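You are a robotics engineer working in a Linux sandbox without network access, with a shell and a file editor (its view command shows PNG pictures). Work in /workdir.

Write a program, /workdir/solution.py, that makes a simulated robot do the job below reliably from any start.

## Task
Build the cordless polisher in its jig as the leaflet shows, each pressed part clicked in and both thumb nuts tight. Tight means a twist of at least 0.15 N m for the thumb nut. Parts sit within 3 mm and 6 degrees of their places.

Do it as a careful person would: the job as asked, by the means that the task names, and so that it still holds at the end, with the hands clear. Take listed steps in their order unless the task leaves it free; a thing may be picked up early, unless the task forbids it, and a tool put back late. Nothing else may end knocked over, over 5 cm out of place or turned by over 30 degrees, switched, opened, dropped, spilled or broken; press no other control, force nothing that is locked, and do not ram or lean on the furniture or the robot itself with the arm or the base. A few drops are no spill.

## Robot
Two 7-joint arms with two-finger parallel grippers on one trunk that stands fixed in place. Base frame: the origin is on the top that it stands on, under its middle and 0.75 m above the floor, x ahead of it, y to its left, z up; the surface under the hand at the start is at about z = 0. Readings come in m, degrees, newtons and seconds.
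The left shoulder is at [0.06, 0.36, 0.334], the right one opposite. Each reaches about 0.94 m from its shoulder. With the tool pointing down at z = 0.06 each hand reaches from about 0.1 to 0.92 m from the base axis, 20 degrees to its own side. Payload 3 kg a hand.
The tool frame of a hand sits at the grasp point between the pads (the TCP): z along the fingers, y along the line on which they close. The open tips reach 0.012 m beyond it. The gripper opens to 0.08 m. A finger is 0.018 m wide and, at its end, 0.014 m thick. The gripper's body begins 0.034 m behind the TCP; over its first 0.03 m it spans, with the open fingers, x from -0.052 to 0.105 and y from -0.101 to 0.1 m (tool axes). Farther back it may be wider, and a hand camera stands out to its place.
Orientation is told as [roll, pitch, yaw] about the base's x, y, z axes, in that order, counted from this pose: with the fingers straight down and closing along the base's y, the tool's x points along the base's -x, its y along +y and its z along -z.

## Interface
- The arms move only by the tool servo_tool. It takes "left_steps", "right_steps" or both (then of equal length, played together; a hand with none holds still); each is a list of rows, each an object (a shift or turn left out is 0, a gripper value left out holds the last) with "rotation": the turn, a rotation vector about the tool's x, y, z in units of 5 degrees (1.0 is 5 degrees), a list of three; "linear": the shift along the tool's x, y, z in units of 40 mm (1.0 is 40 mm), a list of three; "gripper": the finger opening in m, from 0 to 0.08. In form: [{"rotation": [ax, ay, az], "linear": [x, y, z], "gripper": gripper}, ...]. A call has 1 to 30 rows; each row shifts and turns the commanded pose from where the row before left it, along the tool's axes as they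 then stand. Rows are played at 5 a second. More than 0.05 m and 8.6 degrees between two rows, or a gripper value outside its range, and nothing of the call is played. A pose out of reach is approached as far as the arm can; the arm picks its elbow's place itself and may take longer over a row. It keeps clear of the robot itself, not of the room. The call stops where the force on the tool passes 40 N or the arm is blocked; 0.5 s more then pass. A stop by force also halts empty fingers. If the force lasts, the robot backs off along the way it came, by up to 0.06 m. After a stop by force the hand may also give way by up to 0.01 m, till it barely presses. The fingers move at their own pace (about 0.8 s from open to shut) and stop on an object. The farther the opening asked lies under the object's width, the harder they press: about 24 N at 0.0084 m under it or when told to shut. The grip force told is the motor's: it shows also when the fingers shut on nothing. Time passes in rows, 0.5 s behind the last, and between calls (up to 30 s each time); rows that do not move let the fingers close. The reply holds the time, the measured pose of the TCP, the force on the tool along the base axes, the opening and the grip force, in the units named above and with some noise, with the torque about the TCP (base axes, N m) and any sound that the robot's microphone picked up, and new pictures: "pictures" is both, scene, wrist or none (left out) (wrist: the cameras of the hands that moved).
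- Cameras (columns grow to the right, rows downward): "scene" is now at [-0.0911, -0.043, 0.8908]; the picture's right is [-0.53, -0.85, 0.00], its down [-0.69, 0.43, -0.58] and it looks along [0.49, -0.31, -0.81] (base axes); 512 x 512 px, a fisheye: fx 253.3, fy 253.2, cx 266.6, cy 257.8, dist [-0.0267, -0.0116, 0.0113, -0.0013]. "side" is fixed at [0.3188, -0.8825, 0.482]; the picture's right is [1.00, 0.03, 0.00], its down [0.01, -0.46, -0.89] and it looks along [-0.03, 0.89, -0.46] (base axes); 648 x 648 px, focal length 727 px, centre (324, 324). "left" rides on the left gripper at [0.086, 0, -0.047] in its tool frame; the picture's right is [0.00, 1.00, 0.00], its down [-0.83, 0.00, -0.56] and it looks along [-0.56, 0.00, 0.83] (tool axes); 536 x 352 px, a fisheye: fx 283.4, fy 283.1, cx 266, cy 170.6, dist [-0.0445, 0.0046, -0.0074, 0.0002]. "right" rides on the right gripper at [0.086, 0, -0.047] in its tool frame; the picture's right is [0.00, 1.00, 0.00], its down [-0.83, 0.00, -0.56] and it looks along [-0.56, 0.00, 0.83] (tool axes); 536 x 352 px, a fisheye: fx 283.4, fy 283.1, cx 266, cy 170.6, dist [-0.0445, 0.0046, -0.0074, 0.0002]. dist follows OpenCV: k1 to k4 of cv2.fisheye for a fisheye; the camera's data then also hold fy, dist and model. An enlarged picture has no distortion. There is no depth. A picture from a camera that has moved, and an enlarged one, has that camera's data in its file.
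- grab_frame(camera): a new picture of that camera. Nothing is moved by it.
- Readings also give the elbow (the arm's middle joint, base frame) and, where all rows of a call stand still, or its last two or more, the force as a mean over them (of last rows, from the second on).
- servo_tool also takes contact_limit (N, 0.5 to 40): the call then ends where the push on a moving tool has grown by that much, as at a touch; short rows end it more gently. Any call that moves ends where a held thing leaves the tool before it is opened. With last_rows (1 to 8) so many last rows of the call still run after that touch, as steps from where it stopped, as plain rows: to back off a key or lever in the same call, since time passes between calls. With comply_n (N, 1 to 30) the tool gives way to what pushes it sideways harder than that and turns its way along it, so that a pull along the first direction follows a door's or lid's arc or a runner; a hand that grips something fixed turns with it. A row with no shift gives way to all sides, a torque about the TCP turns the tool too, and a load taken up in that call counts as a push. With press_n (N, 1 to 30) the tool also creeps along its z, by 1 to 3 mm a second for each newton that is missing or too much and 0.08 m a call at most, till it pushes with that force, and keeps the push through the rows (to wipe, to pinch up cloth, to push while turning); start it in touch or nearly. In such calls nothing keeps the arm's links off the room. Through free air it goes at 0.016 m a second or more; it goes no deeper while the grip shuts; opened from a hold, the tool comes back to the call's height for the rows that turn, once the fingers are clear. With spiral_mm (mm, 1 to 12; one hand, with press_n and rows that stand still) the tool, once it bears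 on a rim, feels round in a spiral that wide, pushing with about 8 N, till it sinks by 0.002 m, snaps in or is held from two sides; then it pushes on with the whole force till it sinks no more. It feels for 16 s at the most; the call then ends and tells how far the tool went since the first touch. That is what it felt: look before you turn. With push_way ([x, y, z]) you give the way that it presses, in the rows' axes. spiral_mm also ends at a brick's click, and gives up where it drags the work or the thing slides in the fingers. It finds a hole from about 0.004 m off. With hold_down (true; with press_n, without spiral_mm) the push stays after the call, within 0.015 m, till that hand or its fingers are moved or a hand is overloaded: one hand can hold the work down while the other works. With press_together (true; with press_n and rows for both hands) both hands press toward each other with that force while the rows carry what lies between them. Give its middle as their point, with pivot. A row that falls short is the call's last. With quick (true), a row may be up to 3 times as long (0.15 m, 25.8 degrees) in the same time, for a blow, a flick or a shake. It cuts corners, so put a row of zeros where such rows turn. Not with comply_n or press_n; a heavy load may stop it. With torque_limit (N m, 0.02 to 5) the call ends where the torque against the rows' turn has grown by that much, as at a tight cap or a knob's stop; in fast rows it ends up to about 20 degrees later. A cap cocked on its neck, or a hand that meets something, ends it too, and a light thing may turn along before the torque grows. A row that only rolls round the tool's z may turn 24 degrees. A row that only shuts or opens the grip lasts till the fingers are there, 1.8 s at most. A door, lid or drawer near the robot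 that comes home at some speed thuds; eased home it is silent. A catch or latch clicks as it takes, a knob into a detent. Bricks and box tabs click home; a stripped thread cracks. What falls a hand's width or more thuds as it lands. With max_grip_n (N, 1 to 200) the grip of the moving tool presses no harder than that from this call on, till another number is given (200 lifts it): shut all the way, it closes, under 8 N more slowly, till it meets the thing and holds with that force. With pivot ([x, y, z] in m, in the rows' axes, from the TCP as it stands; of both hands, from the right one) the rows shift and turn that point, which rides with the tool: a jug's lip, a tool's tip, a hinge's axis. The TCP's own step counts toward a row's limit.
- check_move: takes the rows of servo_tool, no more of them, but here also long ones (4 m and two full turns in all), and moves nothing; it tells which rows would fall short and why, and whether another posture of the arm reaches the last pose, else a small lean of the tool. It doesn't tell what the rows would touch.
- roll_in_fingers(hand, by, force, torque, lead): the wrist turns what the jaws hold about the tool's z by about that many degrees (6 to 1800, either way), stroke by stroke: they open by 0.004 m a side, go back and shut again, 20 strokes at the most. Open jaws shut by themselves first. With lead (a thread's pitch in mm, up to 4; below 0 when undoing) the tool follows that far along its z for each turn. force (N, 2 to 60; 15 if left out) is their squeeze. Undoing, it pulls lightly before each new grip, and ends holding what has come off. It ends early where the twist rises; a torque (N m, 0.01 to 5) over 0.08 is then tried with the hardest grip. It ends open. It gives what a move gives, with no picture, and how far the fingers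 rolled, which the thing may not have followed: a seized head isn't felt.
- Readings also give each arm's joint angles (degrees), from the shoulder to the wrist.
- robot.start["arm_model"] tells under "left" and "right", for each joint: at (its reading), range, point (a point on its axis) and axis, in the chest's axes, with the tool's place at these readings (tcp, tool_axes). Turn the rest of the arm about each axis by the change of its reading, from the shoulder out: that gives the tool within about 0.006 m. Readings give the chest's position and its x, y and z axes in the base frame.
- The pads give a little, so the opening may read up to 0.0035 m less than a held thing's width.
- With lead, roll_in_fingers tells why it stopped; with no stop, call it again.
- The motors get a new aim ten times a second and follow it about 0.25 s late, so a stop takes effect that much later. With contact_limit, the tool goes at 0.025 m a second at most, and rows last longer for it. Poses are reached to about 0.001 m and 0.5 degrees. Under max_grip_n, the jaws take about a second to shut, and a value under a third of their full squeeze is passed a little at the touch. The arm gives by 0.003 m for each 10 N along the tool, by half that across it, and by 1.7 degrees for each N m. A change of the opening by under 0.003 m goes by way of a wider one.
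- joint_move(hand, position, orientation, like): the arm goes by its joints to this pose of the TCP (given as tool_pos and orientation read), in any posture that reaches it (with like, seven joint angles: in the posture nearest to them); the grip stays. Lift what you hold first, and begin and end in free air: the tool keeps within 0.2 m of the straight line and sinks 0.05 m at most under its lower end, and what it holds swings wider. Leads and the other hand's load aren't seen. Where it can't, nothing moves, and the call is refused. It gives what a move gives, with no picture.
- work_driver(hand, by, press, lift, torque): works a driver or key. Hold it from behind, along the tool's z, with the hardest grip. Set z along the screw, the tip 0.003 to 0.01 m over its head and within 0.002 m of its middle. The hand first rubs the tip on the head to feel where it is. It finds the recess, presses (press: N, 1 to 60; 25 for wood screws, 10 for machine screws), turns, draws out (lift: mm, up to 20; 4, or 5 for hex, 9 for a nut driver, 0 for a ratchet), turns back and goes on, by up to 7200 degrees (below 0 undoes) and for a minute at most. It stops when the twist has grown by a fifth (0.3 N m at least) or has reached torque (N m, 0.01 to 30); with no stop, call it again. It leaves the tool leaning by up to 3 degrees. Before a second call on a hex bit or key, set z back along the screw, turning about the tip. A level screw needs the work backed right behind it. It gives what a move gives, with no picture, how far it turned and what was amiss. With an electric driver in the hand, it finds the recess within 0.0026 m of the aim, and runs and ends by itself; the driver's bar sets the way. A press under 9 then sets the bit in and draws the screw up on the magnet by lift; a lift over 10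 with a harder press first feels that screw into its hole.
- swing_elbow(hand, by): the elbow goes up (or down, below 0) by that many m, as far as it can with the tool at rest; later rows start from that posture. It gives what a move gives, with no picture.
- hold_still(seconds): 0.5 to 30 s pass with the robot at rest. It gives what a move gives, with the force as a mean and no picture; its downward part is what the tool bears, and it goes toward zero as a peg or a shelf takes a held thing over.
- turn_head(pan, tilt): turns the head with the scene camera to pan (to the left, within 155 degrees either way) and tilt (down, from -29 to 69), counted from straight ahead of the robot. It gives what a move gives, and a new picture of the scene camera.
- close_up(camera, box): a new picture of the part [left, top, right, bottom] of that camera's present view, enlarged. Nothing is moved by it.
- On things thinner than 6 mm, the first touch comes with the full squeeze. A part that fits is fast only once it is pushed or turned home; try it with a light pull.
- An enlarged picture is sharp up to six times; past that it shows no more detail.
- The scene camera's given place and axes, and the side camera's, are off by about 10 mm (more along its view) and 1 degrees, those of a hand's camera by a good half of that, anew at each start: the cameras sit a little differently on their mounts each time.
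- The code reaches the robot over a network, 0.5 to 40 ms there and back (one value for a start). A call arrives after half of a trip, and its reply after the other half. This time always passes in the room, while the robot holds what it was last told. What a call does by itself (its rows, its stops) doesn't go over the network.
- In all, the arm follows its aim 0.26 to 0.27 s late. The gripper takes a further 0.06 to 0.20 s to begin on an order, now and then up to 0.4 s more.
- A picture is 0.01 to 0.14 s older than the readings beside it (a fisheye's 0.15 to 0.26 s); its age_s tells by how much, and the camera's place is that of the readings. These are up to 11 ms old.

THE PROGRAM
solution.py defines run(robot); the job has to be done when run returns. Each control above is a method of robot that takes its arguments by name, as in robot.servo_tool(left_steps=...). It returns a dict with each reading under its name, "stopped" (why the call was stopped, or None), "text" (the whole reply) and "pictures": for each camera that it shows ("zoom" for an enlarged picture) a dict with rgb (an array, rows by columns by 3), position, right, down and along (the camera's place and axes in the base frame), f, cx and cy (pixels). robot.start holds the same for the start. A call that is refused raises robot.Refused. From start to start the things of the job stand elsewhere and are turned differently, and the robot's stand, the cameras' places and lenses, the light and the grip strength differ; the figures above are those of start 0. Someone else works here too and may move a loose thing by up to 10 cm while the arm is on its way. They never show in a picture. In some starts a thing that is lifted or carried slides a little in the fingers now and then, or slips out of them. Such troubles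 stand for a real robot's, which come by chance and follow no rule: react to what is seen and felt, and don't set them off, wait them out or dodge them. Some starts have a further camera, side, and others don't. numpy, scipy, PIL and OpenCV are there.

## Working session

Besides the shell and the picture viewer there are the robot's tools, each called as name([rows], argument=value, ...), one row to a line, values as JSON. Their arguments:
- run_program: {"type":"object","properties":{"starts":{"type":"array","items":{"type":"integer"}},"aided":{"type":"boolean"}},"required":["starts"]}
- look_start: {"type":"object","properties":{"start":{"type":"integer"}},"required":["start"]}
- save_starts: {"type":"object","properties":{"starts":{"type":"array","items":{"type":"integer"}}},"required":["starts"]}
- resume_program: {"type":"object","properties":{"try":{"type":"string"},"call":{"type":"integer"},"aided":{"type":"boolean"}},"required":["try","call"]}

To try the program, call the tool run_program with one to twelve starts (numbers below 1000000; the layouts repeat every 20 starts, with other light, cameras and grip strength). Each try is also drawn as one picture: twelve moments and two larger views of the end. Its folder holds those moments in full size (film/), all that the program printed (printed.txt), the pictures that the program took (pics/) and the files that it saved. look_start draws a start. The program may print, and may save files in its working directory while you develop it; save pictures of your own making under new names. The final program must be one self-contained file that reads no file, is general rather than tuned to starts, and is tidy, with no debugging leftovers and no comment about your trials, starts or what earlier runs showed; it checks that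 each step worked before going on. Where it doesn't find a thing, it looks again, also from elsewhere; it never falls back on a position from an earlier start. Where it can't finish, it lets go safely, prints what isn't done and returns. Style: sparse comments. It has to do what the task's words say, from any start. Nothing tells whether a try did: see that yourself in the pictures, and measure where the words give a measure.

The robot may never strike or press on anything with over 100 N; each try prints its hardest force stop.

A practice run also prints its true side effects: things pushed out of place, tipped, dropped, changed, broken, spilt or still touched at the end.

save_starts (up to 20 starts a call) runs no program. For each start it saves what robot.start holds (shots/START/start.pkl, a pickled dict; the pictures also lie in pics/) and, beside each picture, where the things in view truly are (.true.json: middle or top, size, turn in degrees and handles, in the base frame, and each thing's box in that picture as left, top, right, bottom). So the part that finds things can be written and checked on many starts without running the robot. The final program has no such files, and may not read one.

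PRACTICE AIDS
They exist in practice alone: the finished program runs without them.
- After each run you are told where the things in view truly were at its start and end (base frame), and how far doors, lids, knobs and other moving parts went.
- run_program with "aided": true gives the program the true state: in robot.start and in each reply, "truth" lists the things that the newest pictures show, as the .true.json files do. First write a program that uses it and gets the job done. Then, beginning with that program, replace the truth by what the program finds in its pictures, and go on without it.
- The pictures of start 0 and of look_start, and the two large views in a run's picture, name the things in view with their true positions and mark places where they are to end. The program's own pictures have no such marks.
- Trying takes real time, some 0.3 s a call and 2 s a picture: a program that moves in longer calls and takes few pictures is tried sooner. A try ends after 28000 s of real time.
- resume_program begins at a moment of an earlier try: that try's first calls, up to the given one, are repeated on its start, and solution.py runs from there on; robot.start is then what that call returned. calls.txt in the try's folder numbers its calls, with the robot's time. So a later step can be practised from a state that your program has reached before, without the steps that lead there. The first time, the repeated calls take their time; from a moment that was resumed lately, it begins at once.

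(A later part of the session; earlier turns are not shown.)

```bash
cd /workdir/dev; sed -n 400,642p p1_vision.py; cat p0_dev.py; cat build.py; cat exp.py; cat /tmp/x.py; cat /tmp/base.py
```

```text
    np.add.at(kernel, (j, i), values)
    return kernel


def peaks(score, count, apart):
    tops = score == cv2.dilate(score, np.ones((apart, apart), np.uint8))
    j, i = np.nonzero(tops & (score > 0))
    order = np.argsort(-score[j, i])[:count]
    return zip(j[order], i[order])


def edge_field(image, valid=1.0):
    """Each pixel's edge direction, doubled so that either contrast counts the same."""
    gx, gy = (cv2.Sobel(image, -1, *d, scale=0.125) for d in ((1, 0), (0, 1)))
    gain = valid / ((gx * gx + gy * gy).sum(2) + 0.02 ** 2)
    return (gy * gy - gx * gx).sum(2) * gain, -2 * (gx * gy).sum(2) * gain


def gather(field, offsets, values):
    """For each pixel, the weighted sum of a field at the given offsets from it."""
    kernel = stamp(offsets, values, int(abs(offsets).max()) + 1)
    return cv2.filter2D(field, -1, kernel, borderType=cv2.BORDER_CONSTANT)


def gather_edges(field, offsets, directions):
    twice = 2 * np.arctan2(directions[:, 1], directions[:, 0])
    return (gather(field[0], offsets, np.cos(twice)) + gather(field[1], offsets, np.sin(twice))) / len(offsets)


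def scan(view, shape, middle, reach, count=4):
    """Likely poses of a part standing within reach of `middle`, at that height, best first."""
    radius = max(np.hypot(*rim[:, :2].T).max() for rim in shape.rims)
    density = 1.5 if reach < 50 or radius < 20 and not shape.period else 0.8
    size = int(2 * (reach + radius) * density)
    corner = middle[:2] - size / density / 2
    fields = {z: edge_field(*view.plan(corner, size, middle[2] + z, density)) for z in {rim[0, 2] for rim in shape.rims}}
    image, valid = view.plan(corner, size, middle[2] + shape.face[0, 2], density)
    colour = likeness(image ** 2 / view.white, shape.colour) * valid
    best, best_yaw = np.zeros((size, size), np.float32), np.zeros((size, size))
    for yaw in np.arange(0, shape.period, min(10, 120 / radius / density)) if shape.period else [0.0]:
        turn = rot('z', -yaw)[:2, :2] * density
        score = np.mean([gather_edges(fields[rim[0, 2]], rim[:, :2] @ turn, rim[:, 3:5] @ turn) for rim in shape.rims], 0)
        score *= 0.15 + gather(colour, shape.face[:, :2] @ turn, 1 / len(shape.face))
        best_yaw[score > best] = yaw
        best = np.maximum(best, score)
    return [flat(np.r_[corner + np.array([i, j]) / density, middle[2]], best_yaw[j, i])
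            for j, i in peaks(best, count, 9)]


def turnings(shape):
    """All the ways in which a part can lie, some 15 to 20 degrees apart."""
    count = 110 if shape.period else 180
    spins = np.arange(0, shape.period, 20) if shape.period else [0]
    return rot('ZYZ', [(137.5 * i, np.degrees(np.arccos(1 - 2 * i / count)), spin)
                       for i in np.arange(count // (1 + shape.reversible)) + 0.5 for spin in spins])


def outline_scores(view, shape, middle, places):
    """How well each of a part's turnings, as it would look at `middle`, suits the picture round each of the places."""
    centre, origin = shape.height / 2 * UP, view.project(middle)
    size = np.linalg.norm(np.vstack(shape.solids) - centre, axis=1).max()
    density = np.clip(15 / size, 0.6, 1.2)

    def offsets(points):
        return (view.project(points) - origin) * density / view.scale(middle)
    half = int(abs(offsets(places)).max() + 1.5 * size * density)
    uv = origin + np.stack(np.meshgrid(*[np.arange(-half, half + 1)] * 2), -1) * view.scale(middle) / density
    image = sample(cv2.GaussianBlur(view.image, (0, 0), 0.4 * view.scale(middle) / density), uv)
    cos, sin = (cv2.GaussianBlur(f, (0, 0), 0.6).ravel() for f in edge_field(image, view.holds(uv)))
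    suit = np.concatenate([cos * np.cos(a) + sin * np.sin(a) for a in np.arange(16) * np.pi / 8]).astype(np.float32)
    colour, stride = likeness(image ** 2 / view.white, shape.colour).ravel(), [1, 2 * half + 1]
    pixels, order = np.unique((np.rint(offsets(places)).astype(int) + half) @ stride, return_inverse=True)
    scores, heart = [], shape.heart
    for axes in turnings(shape):
        T = pose(middle - axes @ centre, axes)
        edges, face = (points[::len(points) // count + 1] for points, count in ((shape.edges(view, T), 90), (heart, 20)))
        at, ahead, face = (offsets(apply(T, p)) for p in (edges[:, :3], edges[:, :3] + 0.1 * edges[:, 3:], face))
        bins = np.rint(np.arctan2(*(ahead - at).T[::-1]) * 16 / np.pi).astype(int) % 16
        score = suit[(bins * len(cos) + np.rint(at).astype(int) @ stride)[:, None] + pixels].mean(0)
        score *= 0.15 + colour[(np.rint(face).astype(int) @ stride)[:, None] + pixels].mean(0)
        scores.append(np.sqrt(np.maximum(score, 0)).astype(np.float16))
    return np.array(scores), order


def lattice(middle, reach, step):
    sides = [np.arange(-r, r + 0.1, step) for r in reach]
    return middle + np.stack(np.meshgrid(*sides), -1).reshape(-1, 3)


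def tumbled_guesses(views, shape, middle, reach):
    """Place by place, the likeliest first: poses in any orientation whose outline and colour show in all the views."""
    places = lattice(middle, (reach, reach, 34), 2)
    total = sum(scores.max(0)[order].astype(float) for scores, order in
                (outline_scores(view, shape, middle, places) for view in views))
    for _ in range(6):
        spot = places[total.argmax()]
        total[np.linalg.norm(places - spot, axis=1) < 10] = 0
        about = lattice(spot, (6, 6, 6), 1.5)
        joint = sum(scores[:, order].astype(np.float32) for scores, order in
                    (outline_scores(view, shape, spot, about) for view in views))
        best = np.argsort(-joint.max(1))[:10]
        yield [pose(about[joint[n].argmax()] - axes[:, 2] * shape.height / 2, axes)
               for n, axes in zip(best, turnings(shape)[best])]


def lid_guesses(view, middle, reach):
    """Poses of the top shell that put its holes on dark spots."""
    spots = np.array([T[:3, 3] for T in scan(view, HOLE, middle, reach + 130, 14)]).reshape(-1, 3)
    holes = np.array([[u, 0, 0] for u, _ in HOLES])
    guesses = []
    for a, b in permutations(spots, 2):
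        for i, j in ((0, 1), (1, 2), (2, 3), (1, 3), (3, 4)):
            span = holes[i, 0] - holes[j, 0]
            if abs(np.linalg.norm(a - b) - span) < 1 + 0.04 * span:
                way = (a - b) / np.linalg.norm(a - b)
                T = flat((a + b - way * (holes[i, 0] + holes[j, 0])) / 2, np.degrees(np.arctan2(way[1], way[0])))
                off = np.linalg.norm(apply(T, holes)[:, None] - spots, axis=2).min(1)
                guesses.append((np.clip(1.3 - off / 4, 0, 1).sum() + view.share(apply(T, SHAPES['lid'].face), 'black'), T))
    return [T for _, T in sorted(guesses, key=lambda g: -g[0])[:4]]


def appearance(view, kind, T):
    """How well the colours at a pose suit a part."""
    shape = SHAPES[kind]
    suit = min(1.0, view.share(apply(T, shape.face if tilt(T) < 45 else shape.heart), shape.colour) / 0.5)
    if kind == 'motor':
        top = apply(T, fill(30, 12, 22, 4))
        suit *= view.share(top, 'grey') - 0.5 * view.share(top, 'black')
    return suit


def best_of(found):
    return max(found, key=lambda f: f[0])


def flipped(shape, T):
    return T @ pose(shape.height * UP, rot('x', 180))


def find(view, kind, middle, reach, expected=None):
    """Candidates for a part near `middle` as (merit, pose), best first."""
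    shape = SHAPES[kind]
    guesses = lid_guesses(view, middle, reach) if kind == 'lid' else scan(view, shape, middle, reach)
    found = []
    for T in guesses + ([] if expected is None else [expected]):
        if appearance(view, kind, T) > 0.3:
            T, support = fit([view], shape, T, [5, 5, 0, 0, 0, 8 if shape.period else 0])
            seen = Match(view, shape, T, 0.5).seen
            found.append((support * appearance(view, kind, T) * min(1, seen / (0.5 if kind == 'lid' else 0.95)), T))
    return sorted(found, key=lambda f: -f[0])


def find_in_space(views, kind, middles, reach, expected=()):
    """Candidates for a part that may stand at any height and lean, from two views, as (merit, pose)."""
    shape, found = SHAPES[kind], []
    top, turn = shape.face[0, 2] * UP, 8 * bool(shape.period)

    def promising(poses, count):
        rated = [(min(appearance(view, kind, T) * Match(view, shape, T, 1.5).fit() for view in views), T) for T in poses]
        return sorted(rated, key=lambda start: -start[0])[:count]

    def judged(T, lean):
        T, support = fit(views, shape, T, [5, 5, 5, lean, lean, turn])
        return support * min(appearance(view, kind, T) for view in views), T
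    starts = promising(expected, 2)
    for view, middle in product(views, middles):
        for T in lid_guesses(view, middle, reach) if kind == 'lid' else scan(view, shape, middle, reach):
            ray = T[:3, 3] + top - view.camera[:3, 3]
            starts += promising([moved(T, ray * rise / ray[2]) for rise in range(-9, 19, 3)], 1)
    for _, T in sorted(starts, key=lambda start: -start[0])[:10]:
        tries = [judged(T, 0), judged(T, 10)]
        if max(merit for merit, _ in tries + found) < 0.8:
            leans = [rot('ZY', [a, 22]) @ rot('z', -a) for a in range(0, 360, 60)]
            tries += [judged(pose(T[:3, 3] + top - lean @ top, lean @ T[:3, :3]), 10) for lean in leans]
        found.append(max(tries, key=lambda t: t[0] + 0.04 * (tilt(t[1]) < 0.1)))
    if found and kind in ('button', 'wheel', 'pad'):
        found.append(judged(flipped(shape, best_of(found)[1]), 10))
    return found


def at_rest(shape, T, floor):
    """The nearest pose in which a part lies on a level floor."""
    up, core = T[2, :3], shape.solids[0]
    side = up * (abs(up) == abs(up).max() if shape.period or abs(up[2]) > 0.7 else [1, 1, 0])
    axes = T[:3, :3] @ Rot.align_vectors([up], [side / np.linalg.norm(side)])[0].as_matrix()
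    return at_height(pose(apply(T, core.mean(0)) - axes @ core.mean(0), axes), floor - (core @ axes[2]).min())


def find_tumbled(views, kind, middle, reach, floor):
    """Place by place, the best (merit, pose) of a part that may lie anyhow."""
    shape = SHAPES[kind]
    centre = shape.solids[0].mean(0)
    quarter_turns = [pose(centre - axes @ centre, axes) for axes in Rot.create_group('O').as_matrix()]

    def judged(T, spread=(5, 5, 5, 15, 15, 15)):
        T, support = fit(views, shape, T, spread, (3, 2.2, 1.6, 1.2, 0.8, 0.5, 0.5))
        merit = support * min(appearance(view, kind, T) for view in views)
        return merit * (1.35 if kind == 'motor' else 1), T  # the motor's bright can shows few edges
    for guesses in tumbled_guesses(views, shape, middle, reach):
        best = best_of(map(judged, guesses))
        if 0.4 < best[0] < 0.9:
            guesses += [best[1] @ turn for turn in quarter_turns]
            rested = best_of(judged(at_rest(shape, T, floor), (5, 5, 0, 0, 0, 15)) for T in guesses)
            best = best_of([best, rested, judged(rested[1])])
        merit, T = best
        yield merit, flipped(shape, T) if shape.reversible and tilt(T) > 90 else T


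def find_housing(view, guess, reach=35, density=1.2):
    """The housing's pose in one view of a hand camera, trying both ends, and how well it fits."""
    size, half = int(2 * (145 + reach) * density), int(145 * density)
    corner = guess[:2, 3] - size / density / 2
    lines, tries = HOUSING.lines, []
    for dz in (-12, -6, 0, 6, 12):
        image, valid = view.plan(corner, size, guess[2, 3] + 12 + dz, density)
        gx, gy = (np.tanh(cv2.Sobel((image @ HOUSING.tint).astype(np.float32), -1, *d) * 4) * valid
                  for d in ((1, 0), (0, 1)))
        for yaw in heading(guess) + np.r_[-4.5:4.6:1.5, 175.5:184.6:1.5]:
            turn = rot('z', -yaw)[:2, :2]
            tx, ty = (lines[:, 3:5] @ turn).T
            score = sum(cv2.matchTemplate(g, stamp(lines[:, :2] @ turn * density, v, half), cv2.TM_CCORR)
                        for g, v in ((gx, -ty), (gy, tx)))
            _, top, _, at = cv2.minMaxLoc(score)
            tries.append((top, flat(np.r_[corner + (np.array(at) + half) / density, guess[2, 3] + dz], yaw)))
    fits = [fit([view], HOUSING, T, [5, 5, 8, 1, 1, 3], (1.8, 1.5, 1.2, 0.8, 0.5))
            for _, T in sorted(tries, key=lambda t: -t[0])[:3]]
    return max(fits, key=lambda f: f[1])


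def spot_housing(view):
    """The rough pose of the long orange shell in a head picture, or None."""
    corner, density = np.array([0.0, -500.0]), 0.5
    image, valid = view.plan(corner, 500, 17, density)
    rgb = image ** 2
    mask = (likeness(rgb / np.median(rgb, axis=(0, 1)) * np.median(rgb), 'orange') * valid > 0.75).astype(np.uint8)
    mask = cv2.morphologyEx(mask, cv2.MORPH_CLOSE, np.ones((3, 3), np.uint8))
    found = []
    for contour in cv2.findContours(mask, cv2.RETR_EXTERNAL, cv2.CHAIN_APPROX_SIMPLE)[0]:
        middle, sides, angle = cv2.minAreaRect(contour)
        misfit = abs(max(sides) / density - 278) / 40 + abs(min(sides) / density - 62) / 25
        if misfit < 1.3 and cv2.contourArea(contour) > 0.65 * sides[0] * sides[1]:
            found.append((misfit, flat(np.r_[corner + np.array(middle) / density, 5], angle + 90 * (sides[0] < sides[1]))))
    return min(found, key=lambda f: f[0])[1] if found else None

import pickle, base64, time as _time
np.set_printoptions(suppress=True, precision=2, linewidth=220)
class DEV:
    count = 0; t = 0; label = None; things = None; state = None; n = 0
    @classmethod
    def note(c, link, control, args, reply):
        c.t = reply.get('t', c.t)
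        if reply.get('truth'): c.things = reply['truth']
        s = reply.get('stopped')
        for line in reply['text'].splitlines():
            if line.startswith('heard'): log('   ***', line, 'call', c.count)
        if s and 'as much as was asked' not in s and 'torque' not in s and 'bears again' not in s: log('   STOP', control, s[:260])
    @classmethod
    def keep(c, arm, view):
        lens = {k: v for k, v in view.lens.items() if k != 'rgb'}
        with open('views.pkl', 'ab') as f:
            pickle.dump(dict(call=c.count, tag=c.label, hand=arm.hand, lens=lens, tcp=arm.tool[:3, 3], mount=arm.mount, white=arm.white, gap=arm.gap, truth=c.things, jpg=cv2.imencode('.png', view.lens['rgb'])[1]), f)
    @classmethod
    def truth(c, step, T):
        th = c.things
        while isinstance(th, dict): th = th.get('things') or next(iter(th.values()), None)
        if not th: return ''
        th = [t for t in th if t['name'] in step.name]
        if not th: return ''
        mid = apply(T, [5 * (step.kind == 'motor'), 0, step.height / 2])
        t = min(th, key=lambda t: np.linalg.norm(np.array(t['centre']) * 1000 - mid))
        return f"TRUE-off {np.array(t['centre']) * 1000 - mid} yaw {t.get('yaw')} tilt {t.get('tilt')}"
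    @classmethod
    def save(c, job, step):
        log('==', step.name, 'call', c.count)
        if step is STEPS[0] or step.kind == 'lid':
            log('   seen', {k: [(round(float(m), 2), T[:2, 3].round().astype(int).tolist()) for m, T in v] for k, v in job.sightings.items()})
        with open('states.pkl', 'ab') as f:
            pickle.dump((c.count, dict(arms=[(a.mount, a.white) for a in job.arms], arm=job.arms.index(job.arm), done=len(job.done), count=c.count,
                  rest={k: v for k, v in vars(job).items() if k not in ("link", "arms", "arm", "done", "stuck")})), f)
    @classmethod
    def after(c, job, step): pass
    @classmethod
    def restore(c, job):
        if not c.state: return False
        s = pickle.loads(base64.b64decode(c.state))
        for a, (m, w), lens in zip(job.arms, s['arms'], s['lenses']): a.mount, a.white, a.lens = m, w, dict(lens, rgb=np.zeros((352, 536, 1)))
        job.arm = job.arms[s['arm']]; job.done = STEPS[:s['done']]; c.count = s['count']
        vars(job).update(s['rest'])
        return True
def log(*a):
    with open('log.txt', 'a') as f: print(f'{DEV.t:4.0f}', *a, file=f)
def tag(*a): DEV.label = a
def desc(T): return f"{T[:3,3]} {heading(T):.2f}"
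"""build.py dev|final [run_dir step_index]"""
import sys,re,pickle,base64,json
D='/workdir/dev/'
src=''.join(open(D+f).read() for f in ('p1_vision.py','p2_arm.py','p3_job.py'))
if sys.argv[1]=='final':
    src=''.join(l for l in src.splitlines(True) if '#DEV' not in l).replace('          self.begin()','        self.begin()')
else:
    src+=open(D+'p0_dev.py').read()
    if len(sys.argv)>2:
        run=sys.argv[2]; S=[]
        with open(run+'/states.pkl','rb') as f:
            while True:
                try: S.append(pickle.load(f))
                except EOFError: break
        call,s=[x for x in S if x[1]['done']==int(sys.argv[3])][0]
        import glob
        st=run.split('_start')[1].strip('/'); first=sorted(glob.glob(f'/workdir/runs/*_start{st}/pics/000_left.json'))[-1]
        s['lenses']=[json.load(open(first.replace('left',h))) for h in ('left','right')]
        src+=f'DEV.state = {base64.b64encode(pickle.dumps(s))!r}\n'
        src=src.replace("link.robot.start['pictures'][hand]","None")
        print('resume at call',call)
open('/workdir/solution.py','w').write(src)
open('/workdir/dev/sol.py','w').write(src)
compile(src,'solution.py','exec')
"""exp.py file : dev build with run() replaced by the file's"""
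import sys,subprocess
subprocess.run([sys.executable,'/workdir/dev/build.py','dev']+sys.argv[2:])
s=open('/workdir/solution.py').read()+open(sys.argv[1]).read()
compile(s,'x','exec'); open('/workdir/solution.py','w').write(s)

TRUE=dict(bearing=[(307,155)],spindle=[(232,155)],bush=[(227,215)],motor=[(227,280)],ring=[(227,355)],speed=[(307,215)],switch=[(307,270)],battery=[(302,355)],wheel=[(209,60)],button=[(209,-120)],nut=[(227,-210),(227,-265)],plate=[(230,-345)],pad=[(230,-430)],lid=[(316,-327)])
def things():
    th = DEV.things
    while isinstance(th, dict): th = th.get('things') or next(iter(th.values()), None)
    return th or []
def quick_begin(job):
    for arm in job.arms: arm.rise(420)
    job.arms[1].park()
    guess = job.first_glance()
    for arm in job.arms:
        job.use(arm); job.measure_housing(guess if job.housing is None else job.housing)
    for k, ps in TRUE.items():
        job.sightings[k] = [(0.95, flat([*p, job.mat], 90)) for p in ps]
    job.homes = {kind: job.wanted(kind) for kind in SHAPES}
KINDS = ['wheel', 'button', 'pad', 'plate', 'switch', 'speed', 'motor', 'wheel', 'button', 'pad', 'switch', 'speed']
_leads = Job.leads
Job.leads = lambda self, step, place: islice(_leads(self, step, place), 3)
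INV = dict(on=False)
_askew, _tumbled = askew, tumbled
def askew(kind, pitch):
    if not INV['on']: return _askew(kind, pitch)
    return abs(wrap(abs(wrap(pitch)) - INV['aim']))
def tumbled(kind, T):
    return True if INV['on'] else _tumbled(kind, T)
def truth_line(job, step, place):
    job.link('grab_frame', camera='scene')
    th = [t for t in things() if t['name'] in step.name]
    if not th: return log('   TRUE unseen')
    t = min(th, key=lambda t: np.linalg.norm(np.array(t['centre'][:2]) * 1000 - place[:2]))
    log('   TRUE', np.array(t['centre']) * 1000, 'yaw', t.get('yaw'), 'tilt', t.get('tilt'))
    return t
def run(robot):
    import os, re
    job = Job(robot); quick_begin(job)
    n = int(re.search(r'start(\d+)', os.getcwd())[1]); kind = KINDS[n % 12]
    step = next(s for s in STEPS if s.kind == kind); real = kind in ('switch', 'speed', 'motor')
    if real:
        for s in STEPS[:min(STEPS.index(step), 4)]:
            for _ in range(3):
                try: job.build(s); break
                except Trouble as t: log('TROUBLE', t); job.recover(s)
    log('==', step.name, 'call', DEV.count)
    INV.update(on=True, aim=70 if kind == 'motor' else 90 if real else 180)
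    def attempt():
        try:
            T = job.locate(step); job.use(job.arms_for(T[:3, 3])[0])
            if INV['on'] and tilt(T) > INV['aim'] - 25:
                INV['on'] = False; job.setbacks = 0; log('== INVERTED', DEV.count)
            if real and not INV['on']: job.build(step); return True
            job.pick(step); job.link.events.clear()
            if not INV['on']: job.recover(step); return True
        except Trouble as t:
            log('TROUBLE', t); job.recover(step); job.setbacks += 5 if isinstance(t, Lost) else 1
            truth_line(job, step, job.lost if job.lost is not None else job.arm.tool[:3, 3])
    ok = False
    while job.setbacks < 7 and DEV.t < 640 and not ok:
        if INV['on'] and job.setbacks > 2: INV['on'] = False; job.setbacks = 0; log('== GIVE UP INVERTING')
        ok = attempt()
    log('RESULT', kind, ok, 'setbacks', job.setbacks)
    job.arm.rise(250)

TRUE=dict(bearing=[(307,155)],spindle=[(232,155)],bush=[(227,215)],motor=[(227,280)],ring=[(227,355)],speed=[(307,215)],switch=[(307,270)],battery=[(302,355)],wheel=[(209,60)],button=[(209,-120)],nut=[(227,-210),(227,-265)],plate=[(230,-345)],pad=[(230,-430)],lid=[(316,-327)])
def things():
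    th = DEV.things
    while isinstance(th, dict): th = th.get('things') or next(iter(th.values()), None)
    return th or []
def quick_begin(job):
    for arm in job.arms: arm.rise(420)
    job.arms[1].park()
    guess = job.first_glance()
    for arm in job.arms:
        job.use(arm); job.measure_housing(guess if job.housing is None else job.housing)
    for k, ps in TRUE.items():
        job.sightings[k] = [(0.95, flat([*p, job.mat], 90)) for p in ps]
    job.homes = {kind: job.wanted(kind) for kind in SHAPES}
```

```bash
cd /workdir; ls runs | tail -14; cat dev/lg.sh; for s in runs/035_start*; do echo "== $s"; grep -E "TROUBLE|SHORT|RESULT" $s/log.txt | cut -c1-260 | head -14; done
```

```text
034_start8
034_start9
035_start0
035_start1
035_start10
035_start11
035_start2
035_start3
035_start4
035_start5
035_start6
035_start7
035_start8
035_start9
#!/bin/bash
# lg.sh RUN starts... : condensed log
r=$1; shift
for s in "$@"; do echo "#### $s"; sed -n '/==/,$p' /workdir/runs/${r}_start$s/log.txt | grep -v "settle\|cand\|carry\|SHORT\|inspect\|tumbled search\| pin \|housing 0" | sed 's/  */ /g; s/TRUE-off/T-off/; s/TROUBLE/!!/' | cut -c1-${W:-130}; done
== runs/035_start0
  85 TROUBLE the speed wheel has to be turned up
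 140 TROUBLE the speed wheel has to be turned up
 174 TROUBLE stopped in row 3 (right hand): the arm was blocked (arm near the robot's body); the commanded pose is now the measured one
 199 TROUBLE stopped in row 1 (right hand): the arm was blocked (arm near the robot's body); the commanded pose is now the measured one
 224 TROUBLE stopped in row 2 (right hand): the arm was blocked (arm near the robot's body); the commanded pose is now the measured one
 254 TROUBLE the speed wheel has to be turned up
 305 TROUBLE the speed wheel has to be turned up
 344 TROUBLE the speed wheel has to be turned up
 394 RESULT wheel True setbacks 6
== runs/035_start1
  98 TROUBLE the power button has to be turned up
 160 TROUBLE the power button has to be turned up
 207 TROUBLE the power button has to be turned up
 271 TROUBLE the power button has to be turned up
 320 RESULT button True setbacks 2
== runs/035_start10
 176    SHORT [-55.02 247.53 -10.4 ] [ 69.4  39.7   6.3 114.4   0.7  10.3 -16.7] ['t: 176.2']
 176 TROUBLE the arm fell short
 242    SHORT [-46.14 247.64 -10.2 ] [ 60.4  41.8  14.3 108.3 -16.4  24.   -5.1] ['t: 241.8']
 242 TROUBLE the arm fell short
 297    SHORT [-56.73 247.33  -9.7 ] [ 62.   40.5  12.5 114.1 -14.2  11.3  -6.3] ['t: 297.1']
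 297 TROUBLE the arm fell short
 420 TROUBLE the switch was not found
 489 RESULT switch True setbacks 0
== runs/035_start11
 185    SHORT [-54.2  247.41  -9.4 ] [ 70.2  39.7   5.6 114.2   3.2  10.6 -19.1] ['t: 185.2']
 185 TROUBLE the arm fell short
 239    SHORT [2.41 5.04 1.39] [ 56.4  32.7  17.8 114.6 -12.   19.3  -8.6] ['t: 239.4']
 254    SHORT [1.35 0.62 3.9 ] [ 30.1  21.3  19.8 153.4 -31.1  -6.5 -10. ] ['t: 253.9']
 290 TROUBLE the speed control has to be turned up
 370 TROUBLE the speed control has to be turned up
 441 RESULT speed True setbacks 1
== runs/035_start2
  98 TROUBLE the polishing pad has to be turned up
 140 TROUBLE the polishing pad has to be turned up
 182 TROUBLE the polishing pad has to be turned up
 247 TROUBLE the polishing pad has to be set down and taken afresh
 274 TROUBLE the polishing pad has to be set down and taken afresh
 313 TROUBLE the polishing pad has to be set down and taken afresh
 356 TROUBLE the polishing pad has to be set down and taken afresh
 383 TROUBLE the polishing pad has to be set down and taken afresh
 422 TROUBLE the polishing pad has to be set down and taken afresh
 453 RESULT pad True setbacks 6
== runs/035_start3
 100 TROUBLE the backing plate has to be turned up
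 124    SHORT [ 4.85  5.02 -0.65] [ 51.5  37.8  27.6 101.6 -23.6  46.3   3.6] ['t: 124.2']
 129    SHORT [-0.84  2.19  3.55] [ 40.4  58.9  50.5  79.5 -47.3  63.8 -78.8] ['t: 129.4']
 153 TROUBLE the backing plate has to be turned up
 166    SHORT [ -0.2  -57.4    1.09] [ 64.1  16.   15.6 153.1 -77.6  52.3 -14.1] ['t: 166.5']
 213 TROUBLE the backing plate has to be turned up
 274 TROUBLE the backing plate has to be turned up
 318 TROUBLE the backing plate has to be set down and taken afresh
 390 RESULT plate True setbacks 2
== runs/035_start4
 173    SHORT [-1.91  1.26  3.5 ] [ 61.9  11.1   2.5 139.6  -0.8  29.3 -24.4] ['t: 173.4']
 185 TROUBLE the fingers did not close on the motor
 232    SHORT [-4.01  1.77  1.4 ] [ 56.7   7.2   4.6 149.3  -2.1  23.8 -26.4] ['t: 231.5']
 243 TROUBLE the fingers did not close on the motor
 244    SHORT [ 12.46  51.42 -78.15] [ 68.8  40.4   6.1 108.6  -4.2  23.6 -13. ] ['t: 244.2']
 244 TROUBLE visit the arm fell short
 376 TROUBLE the switch has to be turned up
 468 TROUBLE the switch has to be turned up
 499    SHORT [-3.1   0.4   2.85] [ 55.7  37.8  15.6  96.9 -13.3  47.3 -93.5] ['t: 498.9']
 508    SHORT [-1.81  3.45  2.6 ] [ 60.3  38.   11.9  97.4 -10.   45.5 -54. ] ['t: 507.8']
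 536 RESULT switch True setbacks 1
== runs/035_start5
 131    SHORT [-0.08 -0.36  4.56] [ 58.3  18.2   5.3 139.8  -4.4  21.8 -22.1] ['t: 131.4']
 179 TROUBLE the hand slid off while feeling for the hole
 297    SHORT [ 3.82  0.8  -1.05] [ 55.7  19.8  11.6 126.2  -6.6  34.5  -6.1] ['t: 297.4']
 441 TROUBLE the geared spindle has to be turned up
 506 TROUBLE no way was found to take the geared spindle
 626 TROUBLE the spindle bush was not found
 657 TROUBLE the fingers did not close on the spindle bush
 747    SHORT [-55.88 245.65  -9.  ] [ 64.6  39.9  10.2 114.5  -7.8  10.8 -10.5] ['t: 746.6']
 747 TROUBLE the arm fell short
 784 TROUBLE the fingers did not close on the motor
 786    SHORT [  0.47   7.32 -85.45] [ 72.6  41.    2.5 108.6   0.9  22.5 -15.9] ['t: 786.2']
 786 TROUBLE visit the arm fell short
 843    SHORT [-51.48 246.74  -9.7 ] [ 68.8  39.8   6.4 114.1  -2.   10.7 -13.1] ['t: 843.0']
 843 TROUBLE the arm fell short
== runs/035_start6
  98    SHORT [2.62 3.2  0.5 ] [  51.2   23.8   11.   137.4  -13.9   19.7 -105.6] ['t: 97.9']
 182    SHORT [ 0.8   3.85 -3.4 ] [ 54.4  40.9  23.8  98.3 -21.6  45.3 -91.6] ['t: 181.7']
 185    SHORT [-2.06 -3.39  0.7 ] [ 56.1  46.7  21.2  98.4 -25.   39.4 -89.2] ['t: 184.7']
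 191 TROUBLE the motor has to be turned up
 278 TROUBLE the motor has to be turned up
 417    SHORT [1.81 4.71 1.5 ] [ 67.8   8.9   7.3 129.9  -1.7  41.4 -13.8] ['t: 417.3']
 542 TROUBLE the motor was not found
 573 RESULT motor None setbacks 7
== runs/035_start7
  87 TROUBLE the speed wheel has to be turned up
 144 TROUBLE the speed wheel has to be turned up
 190 TROUBLE the speed wheel has to be turned up
 234 TROUBLE the speed wheel has to be turned up
 285 RESULT wheel True setbacks 1
== runs/035_start8
  95 TROUBLE the power button has to be turned up
 154 TROUBLE the power button has to be turned up
 198 TROUBLE the power button has to be turned up
 258 TROUBLE the power button has to be turned up
 308 RESULT button True setbacks 2
== runs/035_start9
 100 TROUBLE the polishing pad has to be turned up
 156 TROUBLE the polishing pad has to be turned up
 210 TROUBLE the fingers met something on their way to the polishing pad
 255 TROUBLE the polishing pad has to be turned up
 308 TROUBLE the polishing pad has to be turned up
 357 TROUBLE the polishing pad has to be turned up
 402 RESULT pad True setbacks 3
```

```bash
cd /workdir; ls; diff dev_bak4/p3_job.py dev/p3_job.py | head -150; grep -n -B8 -A3 "fell short" runs/035_start10/log.txt | head -40 | cut -c1-220
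```

```text
dev
dev_bak1
dev_bak2
dev_bak3
dev_bak4
dev_bak5
dev_bak6
pics
runs
shots
solution.py
start0
23c23
<         return max(solid[:, 2].max() for solid in SHAPES[self.kind].solids)
---
>         return SHAPES[self.kind].height
46c46
< HOVER = 85.0
---
> HOVER, MAT_EDGE = 85.0, 112.0
70a71,79
> def tumbled(kind, T):
>     return kind != 'lid' and tilt(T) > 30
> 
> 
> def askew(kind, pitch):
>     """How far from upright a part is when it is pitched by this angle."""
>     return abs(wrap(pitch, 180 if SHAPES[kind].reversible else 360))
> 
> 
102a112,115
>     def whim(self, count=None):
>         """A random cost that grows with each setback, so that a way that failed is not taken again and again."""
>         return self.setbacks * np.random.random(count)
> 
111c124
<                 self.arm.rise(300)
---
>                 self.arm.withdraw(320)
116,117c129
<             arm.rise(160)
<             arm.come(200)
---
>             arm.withdraw(200)
122c134
<     def safe_height(self):
---
>     def safe_height(self, *goals):
124,125c136,137
<         below = TIP if self.held is None else max(TIP, np.linalg.norm(self.held[:3, 3]))
<         return (6 if self.housing is None else self.mat) + tallest + 12 + below
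---
>         below = [hang(T) for T in (self.arm.tool, *goals)] + ([] if self.held is None else [np.linalg.norm(self.held[:3, 3])])
>         return (6 if self.housing is None else self.mat) + tallest + 12 + max(below)
128c140
<         z, here = self.safe_height(), self.arm.tool
---
>         z, here = self.safe_height(goal), self.arm.tool
137a150,158
>     def outreach(self, tool):
>         """How far the hand's body stands out beyond the housing's axis, away from the robot."""
>         body = apply(tool, [[105, 0, -40], [0, 101, -40], [0, -101, -40]])[:, 0].max()
>         return max(body, apply(tool, [0, 0, -200])[0] + 30) - self.housing[0, 3]
> 
>     def beyond(self, edge):
>         """Stands in for whatever is on the bench past the mat."""
>         return apply(self.housing, fill(1200, 120, 95, step=12) - [0, (edge + 60) * np.sign(self.housing[1, 0]), 0])
> 
139c160
<         """Takes the held part to a pose of the hand, well clear of what lies on the way and beyond the mat."""
---
>         """Takes the held part to a pose of the hand, clear of all things but no higher than need be."""
141,152c162,186
<         beyond = apply(self.housing, fill(1200, 120, 95, step=12) + [0, -172 * np.sign(self.housing[1, 0]), 0])
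<         points = np.vstack([self.obstacles(), beyond])
<         path, heights = arm.path([at_height(goal, arm.tool[2, 3])], 20), []
<         for T in path:
<             about = points[np.hypot(*(points - T[:3, 3])[:, :2].T) < 170]
<             z = self.mat + 16 + load[:, 2].max()
<             while z < 250 and clearance(at_height(T, z), step.width, about, load) < 9:
<                 z += 3
<             heights.append(z)
<         heights[-1] = max(heights[-1], goal[2, 3])
<         way = [at_height(T, max(heights[max(i - 1, 0):i + 2])) for i, T in enumerate(path)]
<         log('   carry', np.array([T[2, 3] for T in way]).round().astype(int).tolist())  #DEV
---
>         points = np.vstack([self.obstacles(), self.beyond(max(MAT_EDGE, self.outreach(arm.tool) + 10))])
> 
>         def lowest(T):
>             about, heights = around(T, points), self.mat + 14 + max(hang(T), hang(T, load)) + np.arange(0, 190, 3)
>             return heights[bisect(heights[:-1], 9, key=lambda z: room_for(at_height(T, z), arm.gap + 1, about, load))]
> 
>         def route(v):
>             ends = [arm.tool, at_height(goal, arm.tool[2, 3])]
>             across = self.housing[:3, 1]
>             lane = [moved(T, across * (v - across @ (T - self.housing)[:3, 3])) for T in ends if v is not None]
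>             path = arm.path(lane + ends[1:], 20)
>             heights = [lowest(T) for T in path]
>             heights[-1] = max(heights[-1], goal[2, 3])
>             return [at_height(T, max(heights[max(i - 1, 0):i + 2])) for i, T in enumerate(path)] + [goal]
> 
>         def exposure(way):
>             places = np.array([T[:3, 3] for T in [arm.tool] + way])
>             return np.linalg.norm(np.diff(places, axis=0), axis=1) @ (places[1:, 2] - self.mat - load[:, 2].max()) ** 2
> 
>         def passable(way):
>             return all(arm.reaches([moved(T, [-6, 0, 0]) for T in way[first:-1:2]] + [goal]) for first in (2, 3))
>         direct = route(None)
>         lanes = [] if step.kind == 'lid' or self.setbacks > 1 else [route(v) for v in range(-80, 81, 20)]
>         way = next(way for way in sorted(lanes + [direct], key=exposure) if way is direct or passable(way))
>         log('   carry', np.array([T[2, 3] - self.mat - load[:, 2].max() for T in way]).round().astype(int).tolist(), 'x', np.array([T[0, 3] for T in way])[[0, len(way) // 2, -1]].round(), '%.2f' % (exposure(way) / exposure(direct)))  #DEV
154c188
<         arm.move(*way[1:], goal, step=24, rest=1)
---
>         arm.move(*way[1:], step=24, rest=1)
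188,189c222
<             self.arm.rise(200)
<             self.arm.come(200)
---
>             self.arm.withdraw(200)
196,197c229,234
<         way = self.way_to(pose(target - axes @ (CAMERA_AT + 185 * CAMERA_AXES[:, 2]), axes))
<         return self.arm.look(target, radius) if self.visit(way) else None
---
>         goal = pose(target - axes @ (CAMERA_AT + 185 * CAMERA_AXES[:, 2]), axes)
>         if self.housing is not None:
>             goal[0, 3] = max(goal[0, 3], self.housing[0, 3] - 80) - max(0, self.outreach(goal) - MAT_EDGE - 45)
>         inward = np.r_[self.arm.foot - target[:2], 0] / np.linalg.norm(self.arm.foot - target[:2])
>         if any(self.visit(self.way_to(moved(goal, pull * inward))) for pull in (0, 45, 90)):
>             return self.arm.look(target, radius)
271c308,309
<         return [(kind, merit, T) for kind in kinds for merit, T in find(view, kind, middle, 0.7 * origin[2])]
---
>         return [(kind, merit, T) for kind in kinds for merit, T in find(view, kind, middle, 0.7 * origin[2])
>                 if -175 < T[0, 3] - self.housing[0, 3] < MAT_EDGE + 10]
294a333,345
>     def afloat(self, kind, T):
>         """Whether nothing is known to bear a part in this pose."""
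>         body, points = apply(T, bulk(kind)), self.obstacles(T)
>         under = points[spacing(points, body.mean(0)) < spacing(body, body.mean(0)).max() + 3]
>         return not self.mat - 9 < body[:, 2].min() < under[:, 2].max(initial=self.mat) + 3
> 
>     def views_of(self, target, radius):
>         arm = self.arm
>         for twist, lean in ((10, 0), (100, 0), (55, 0), (-40, -20), (40, -20), (0, -35), (145, 0)):
>             view = self.view_of(target, radius, arm.side * (arm.bearing(target) + twist), lean)
>             if view:
>                 yield view
> 
296c347
<         """Looks at a place from two sides for a part that may stand anyhow. Gives the best (merit, pose)."""
---
>         """Looks at a place from several sides for a part that may lie anyhow. Gives the best (merit, pose)."""
298,300c349,350
<         arm, views, seat, shape = self.arm, [], self.seat(step), SHAPES[step.kind]
<         levels = [0]
<         if np.hypot(*(apply(self.housing, JIG) - place)[:, :2].T).min() < reach:
---
>         kind, seat, shape, levels = step.kind, self.seat(step), SHAPES[step.kind], [0]
>         if spacing(apply(self.housing, JIG), place).min() < reach:
302c352
<         target, radius = np.r_[place[:2], self.mat + 10 + np.mean(levels)], reach + 15 + 60 * (step.kind == 'lid')
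49- 165    housing 0.66 [271.69 -30.4    6.  ] 90.15
50- 165    plan [90. -8.] [227.   269.    26.33] False 42.0 tried 0 room 11.4
51- 165    plan [ 90. -16.] [227.   269.    27.21] False 42.0 tried 1 room 11.4
52- 168    inspect [(0.9, '[226.55 280.03   6.  ] 90.06', 'TRUE-off [ 0.45 -0.03  0.1 ] yaw -90.0 tilt 0')] [0.89 0.57]
53- 171    settle 0 [ 0.38 -0.23 -1.41]
54- 173    grip [0.14 0.07 0.29] gap 26.9 34.3
55- 173    carry [6, 6, 6, 6, 6, 15, 15, 15, 18, 18, 18, 18, 18, 18, 18, 42, 54, 54, 16] x [227. 211. 271.] 0.33
56- 176    SHORT [-55.02 247.53 -10.4 ] [ 69.4  39.7   6.3 114.4   0.7  10.3 -16.7] ['t: 176.2']
57: 176 TROUBLE the arm fell short
58- 176    plan [ 90.06 -16.  ] [226.56 269.03  27.21] False 42.0 tried 1 room 11.5
59- 176    carry [6, 6, 12, 12, 12] x [216. 231. 227.] 0.84
60- 179    settle 1 [-0.2  -0.03 -0.06]
--
67- 203    hunt [226. 280.] 55 1.09 [225.88 280.11   6.13] 90.49 tilt 1.1 TRUE-off [-0.02 -0.02 -0.07] yaw -90.0 tilt 0
68- 230    housing 0.69 [271.38 -30.29   6.  ] 90.19
69- 230    plan [90.44 -8.  ] [226.14 269.05  26.33] False 42.0 tried 0 room 11.3
70- 233    inspect [(0.89, '[225.98 280.35   6.  ] 90.34', 'TRUE-off [ 0.05 -0.35  0.1 ] yaw -90.0 tilt 0')] [0.89 0.54]
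71- 236    settle 0 [-0.13  0.12 -0.27]
72- 239    grip [ 0.35  0.05 -0.03] gap 27.0 33.9
73- 239    carry [10, 10, 10, 10, 10, 19, 19, 19, 19, 19, 19, 22, 22, 22, 22, 46, 55, 55, 20] x [226. 211. 271.] 0.35
74- 242    SHORT [-46.14 247.64 -10.2 ] [ 60.4  41.8  14.3 108.3 -16.4  24.   -5.1] ['t: 241.8']
75: 242 TROUBLE the arm fell short
76- 251      cand 0.81 [224.69 280.02   6.19] 90.57 tilt 0.0  
77- 251      cand 0.81 [224.68 280.02   6.2 ] 90.57 tilt 0.0  
78- 257      tumbled search
--
80- 257    hunt [225. 280.] 55 1.11 [224.56 280.12   6.13] 90.52 tilt 1.0 TRUE-off [ 0.31 -0.06 -0.06] yaw -90.0 tilt 0
81- 284    housing 0.69 [271.53 -30.5    6.  ] 90.18
82- 284    plan [ 90.4 -16. ] [224.8  269.1   27.21] False 42.0 tried 1 room 12.0
83- 287    inspect [(0.87, '[224.64 280.33   6.  ] 90.36', 'TRUE-off [ 0.39 -0.33  0.1 ] yaw -90.0 tilt 0')] [0.87 0.53]
84- 291    settle 1 [0.11 0.35 0.31]
85- 294    grip [-0.01 -0.03  0.29] gap 27.2 34.1
86- 294    carry [6, 6, 6, 6, 6, 15, 15, 15, 18, 18, 18, 18, 18, 18, 21, 42, 54, 54, 16] x [225. 211. 271.] 0.33
87- 297    SHORT [-56.73 247.33  -9.7 ] [ 62.   40.5  12.5 114.1 -14.2  11.3  -6.3] ['t: 297.1']
88: 297 TROUBLE the arm fell short
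89- 297    plan [ 90.36 -16.  ] [224.71 269.33  27.21] False 42.0 tried 1 room 12.0
90- 297    carry [12, 12, 12] x [215. 225. 225.] 1.00
91- 302    settle 4 [ 0.01 -0.32  0.36]
```

```bash
cd /workdir; sed -n '/floor/,$p' runs/035_start5/log.txt | sed -n 1,60p | cut -c1-200; echo; grep -h -A12 "== geared" runs/03[0-3]_start*/log.txt | grep "hold" | cut -c1-120 | head -70
```

```text
  37    floor True 6.20 [-0.6 -0.7  0. ]
  39 CAL left [-3.26  3.01  6.94  0.48 -0.08 -0.27] [271.77 -30.06   6.2 ] 90.03 [0.87 0.82 0.82 0.92]
  53 cal view [271.46 -33.9   -3.64] 90.26 0.89
  59 cal view [275.64 -27.43  -3.67] 90.26 0.85
  63 cal view [274.88 -33.37  -2.97] 90.42 0.8
  69 cal view [272.21 -26.68  -3.49] 90.32 0.91
  69 CAL right [ 3.78  7.06 -7.8   0.24 -0.07  0.43] [271.74 -30.19   6.2 ] 89.96 [0.87 0.84 0.8  0.91]
  80    housing 0.88 [271.4  -30.19   6.2 ] 89.93
  80    plan [45.  0.] [307.  155.   24.4] False 40.0 tried 0 room 10.6
  86    inspect [(1.0, '[307.12 155.2    6.2 ] 90.00', 'TRUE-off [-0.12 -0.2   0.25] yaw -90.0 tilt 0')] [1.  0.1]
  88    settle 1 [-0.09  0.56  0.7 ]
  91    grip [-0.42 -0.5   0.2 ] gap 25.0 27.3
  91    carry [53, 53, 53, 59, 59, 59, 44, 44, 41, 23, 23, 23, 23, 23, 23, 23, 23, 23, 23, 23, 23, 23] x [307. 272. 272.] 0.99
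  98    hold 0.95 [-0.06  0.11 -0.03] TRUE-off [ 0.74 -0.52  0.15] yaw 45.0 tilt 0
 101    settle 2 [-0.   0.  -0.4]
 103    entry -0.4 4 True [ 0.5  0.  -0.6]
 104    entry -0.9 8 False [-1.1  0.2  2.8]
 105    seat 4.1 [-1.7 -0.3  4.2]
 109    settle 0 [ 0.1  -0.79 -0.1 ]
 112    tamp bearing 8 -0.1 [ 0.4 -0.2  0.6]
 117    housing 0.76 [271.79 -29.93   6.2 ] 89.92
 117    plan [120.   0.] [232.  155.   52.4] False 22.0 tried 0 room 12.0
 119    inspect [(0.88, '[231.66 155.08   6.2 ] 0.00', 'TRUE-off [ 0.34 -0.08 -0.2 ] yaw -90.0 tilt 0')] [0.87 0.47]
 123    settle 3 [-0.35 -0.05  0.5 ]
 126    grip [-0.36 -1.48  0.5 ] gap 7.4 26.6
 126    carry [20, 23, 23, 26, 28, 28, 28] x [231. 256. 272.] 1.00
 130    hold 0.51 [-8.19 -0.25  6.35] TRUE-off [ -0.52  11.18 -16.69] yaw -127.0 tilt 27
 130    hold alt 0.59 [-15.5   -0.36  11.08] 6.3
 131    SHORT [-0.08 -0.36  4.56] [ 58.3  18.2   5.3 139.8  -4.4  21.8 -22.1] ['t: 131.4']
 131    settle 0 [ 0.07  0.11 -4.57]
 133    entry 5.9 4 True [-0.5 -0.2  1.3]
 134    entry 6.1 8 True [-1.1 -0.8  1.1]
 151    SPIRAL [ 0.4 -2.  -4.1]
 151    MISSED
 154    housing 0.73 [271.83 -29.37   6.2 ] 89.92
 154    carry [26, 26, 28, 28, 28] x [271. 272. 272.] 0.93
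 157    hold 0.52 [ 1.64 -0.13  0.9 ] TRUE-off [ 0.17  9.99 -9.36] yaw -125.0 tilt 32
 157    hold alt 0.56 [-17.84  -0.19   8.03] 13.1
 160    settle 1 [-0.27 -0.22 -0.16]
 161    entry 4.1 4 True [-0.2 -1.   1.1]
 162    entry 4.4 8 True [ 0.5 -0.5  0.8]
 179    SPIRAL [ 2.4 -8.8 -6. ]
 179 TROUBLE the hand slid off while feeling for the hole
 179    plan [120.   0.] [231.66 155.08  52.4 ] False 22.0 tried 0 room 12.0
 179    carry [26, 26, 26, 26, 23, 20, 20] x [275. 249. 231.] 1.00
 187    settle 5 [-0.57  0.06 -0.66]
 189    set down [-0.14 -0.52  1.56] [ 0.2  0.1 -0.3]
 198      cand 0.45 [220.98 165.95  -3.33] 0.05 tilt 20.3 doubt 
 210      tumbled search
 210      cand 0.61 [215.61 180.88   7.68] 14.84 tilt 87.7 doubt 
 210      cand 0.56 [218.77 177.66  10.2 ] 148.13 tilt 90.0 doubt 
 210      cand 0.58 [217.84 178.8   16.18] -10.68 tilt 82.4  
 210      cand 0.58 [215.72 181.09   8.42] 15.77 tilt 88.6 doubt 
 210      cand 0.47 [217.08 174.18  24.05] -141.71 tilt 82.8  
 210      cand 0.62 [215.6  180.97   7.76] -130.70 tilt 87.9 doubt 
 210    hunt [232. 155.] 55 0.58 [217.84 178.8   16.18] -10.68 tilt 82.4 TRUE-off [ 0.47 -0.09 -1.02] yaw -155.0 tilt 93
 246      cand 0.46 [222.16 166.5   -3.46] 0.18 tilt 20.9 doubt 
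 255      tumbled search
 255      cand 0.55 [216.55 180.74  10.24] -141.37 tilt 88.2 doubt 
 255      cand 0.63 [217.68 179.05  10.85] -149.88 tilt 89.1  

 192    hold 0.65 [ 0.27 -0.23 -0.57] TRUE-off [-0.04 -0.29 -0.1 ] yaw -120.0 tilt 0
 192    hold alt 0.65 [-0.28 -0.37 -1.31] 3.0
 193    hold 0.68 [-0.91 -0.15  0.38] TRUE-off [ 0.5   0.01 -0.  ] yaw -120.0 tilt 0
 193    hold alt 0.71 [-3.01  0.    4.24] 0.4
 205    hold 0.63 [-0.2   0.36 -0.17] TRUE-off [ 0.12 -0.23 -0.8 ] yaw -119.0 tilt 0
 205    hold alt 0.72 [-1.88  0.45  4.94] 1.7
 199    hold 0.65 [-0.76 -0.01  0.29] TRUE-off [-0.1   0.41  0.4 ] yaw -120.0 tilt 0
 199    hold alt 0.76 [-1.49 -0.21  5.42] 4.4
 202    hold 0.77 [-0.05  0.07 -0.3 ] TRUE-off [-0.3  -0.04  0.4 ] yaw -120.0 tilt 0
 208    hold 0.74 [-1.45  0.18  0.48] TRUE-off [-0.49 -0.44 -0.31] yaw -120.0 tilt 0
 215    hold 0.64 [-0.34 -0.09  0.06] TRUE-off [ 0.45 -1.04  0.  ] yaw -120.0 tilt 0
 215    hold alt 0.72 [-7.97  0.64  5.16] 0.3
 230    hold 0.8 [ 0.08  0.08 -0.52] TRUE-off [-0.23 -0.64  0.2 ] yaw -120.0 tilt 0
 200    hold 0.74 [-1.41  0.04  0.16] TRUE-off [ 0.3   0.32 -0.  ] yaw -120.0 tilt 0
 207    hold 0.69 [-1.73 -0.14  0.77] TRUE-off [-0.56  0.6   0.31] yaw -120.0 tilt 1
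 207    hold alt 0.71 [-2.15 -0.11  5.17] 2.7
 203    hold 0.77 [-0.33  0.21 -0.15] TRUE-off [-0.4   0.29 -0.6 ] yaw -120.0 tilt 0
 208    hold 0.77 [-0.33  0.15 -0.07] TRUE-off [-0.54 -0.63  0.1 ] yaw -120.0 tilt 0
 110    hold 0.66 [-0.7  -0.2   0.44] TRUE-off [-0.49 -0.2  -0.1 ] yaw -120.0 tilt 0
 110    hold alt 0.72 [-1.01 -0.26  5.33] 4.3
 126    hold 0.68 [-0.48  0.21 -0.21] TRUE-off [ 0.06 -0.05  0.3 ] yaw -119.0 tilt 0
 126    hold alt 0.8 [-0.47  0.12  1.27] 4.0
 121    hold 0.81 [-1.02  0.1   0.1 ] TRUE-off [-0.04  0.25  0.3 ] yaw -121.0 tilt 0
 124    hold 0.77 [-0.06  0.12 -0.71] TRUE-off [-0.1  -0.37  0.5 ] yaw -120.0 tilt 0
 123    hold 0.68 [-0.34  0.25 -0.7 ] TRUE-off [-0.34 -0.12 -0.  ] yaw -121.0 tilt 0
 123    hold alt 0.68 [2.9  0.3  0.32] 7.3
 116    hold 0.61 [-0.31  0.42  0.09] TRUE-off [ 0.27 -0.21  0.5 ] yaw -120.0 tilt 0
 116    hold alt 0.67 [-11.35   1.8    5.49] 2.8
 124    hold 0.71 [-0.07 -0.05 -0.64] TRUE-off [ 0.35  0.07 -0.4 ] yaw -120.0 tilt 0
 203    hold 0.73 [-0.41  0.24 -0.14] 
 202    hold 0.7 [-0.31  0.21 -0.37] 
 202    hold alt 0.87 [5.25 0.27 0.25] 15.3
 193    hold 0.75 [-0.13  0.52 -0.67] 
 202    hold 0.63 [-0.24  0.13  0.1 ] 
 202    hold alt 0.85 [6.12 0.27 0.93] 19.9
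 214    hold 0.58 [-0.62  0.28 -0.4 ] 
 214    hold alt 0.59 [-6.54 -0.42  3.05] 1.6
 200    hold 0.7 [ 0.31 -0.02 -0.77] 
 200    hold alt 0.79 [-2.34 -0.05 -0.16] 1.5
 200    hold 0.74 [-0.18 -0.1  -0.27] 
 197    hold 0.63 [-0.08  0.23 -0.4 ] 
 197    hold alt 0.64 [-2.63 -0.06  4.28] 0.5
 190    hold 0.69 [-0.37 -0.09 -0.52] 
 190    hold alt 0.8 [-3.69 -0.21  4.52] 0.5
 194    hold 0.65 [-0.08  0.23 -0.53] 
 194    hold alt 0.75 [-2.32  0.15  4.47] 1.9
 220    hold 0.76 [-0.33  0.01 -0.66] 
 206    hold 0.55 [-0.86  0.13  0.48] 
 206    hold alt 0.71 [-7.91  0.91  5.24] 0.4
```

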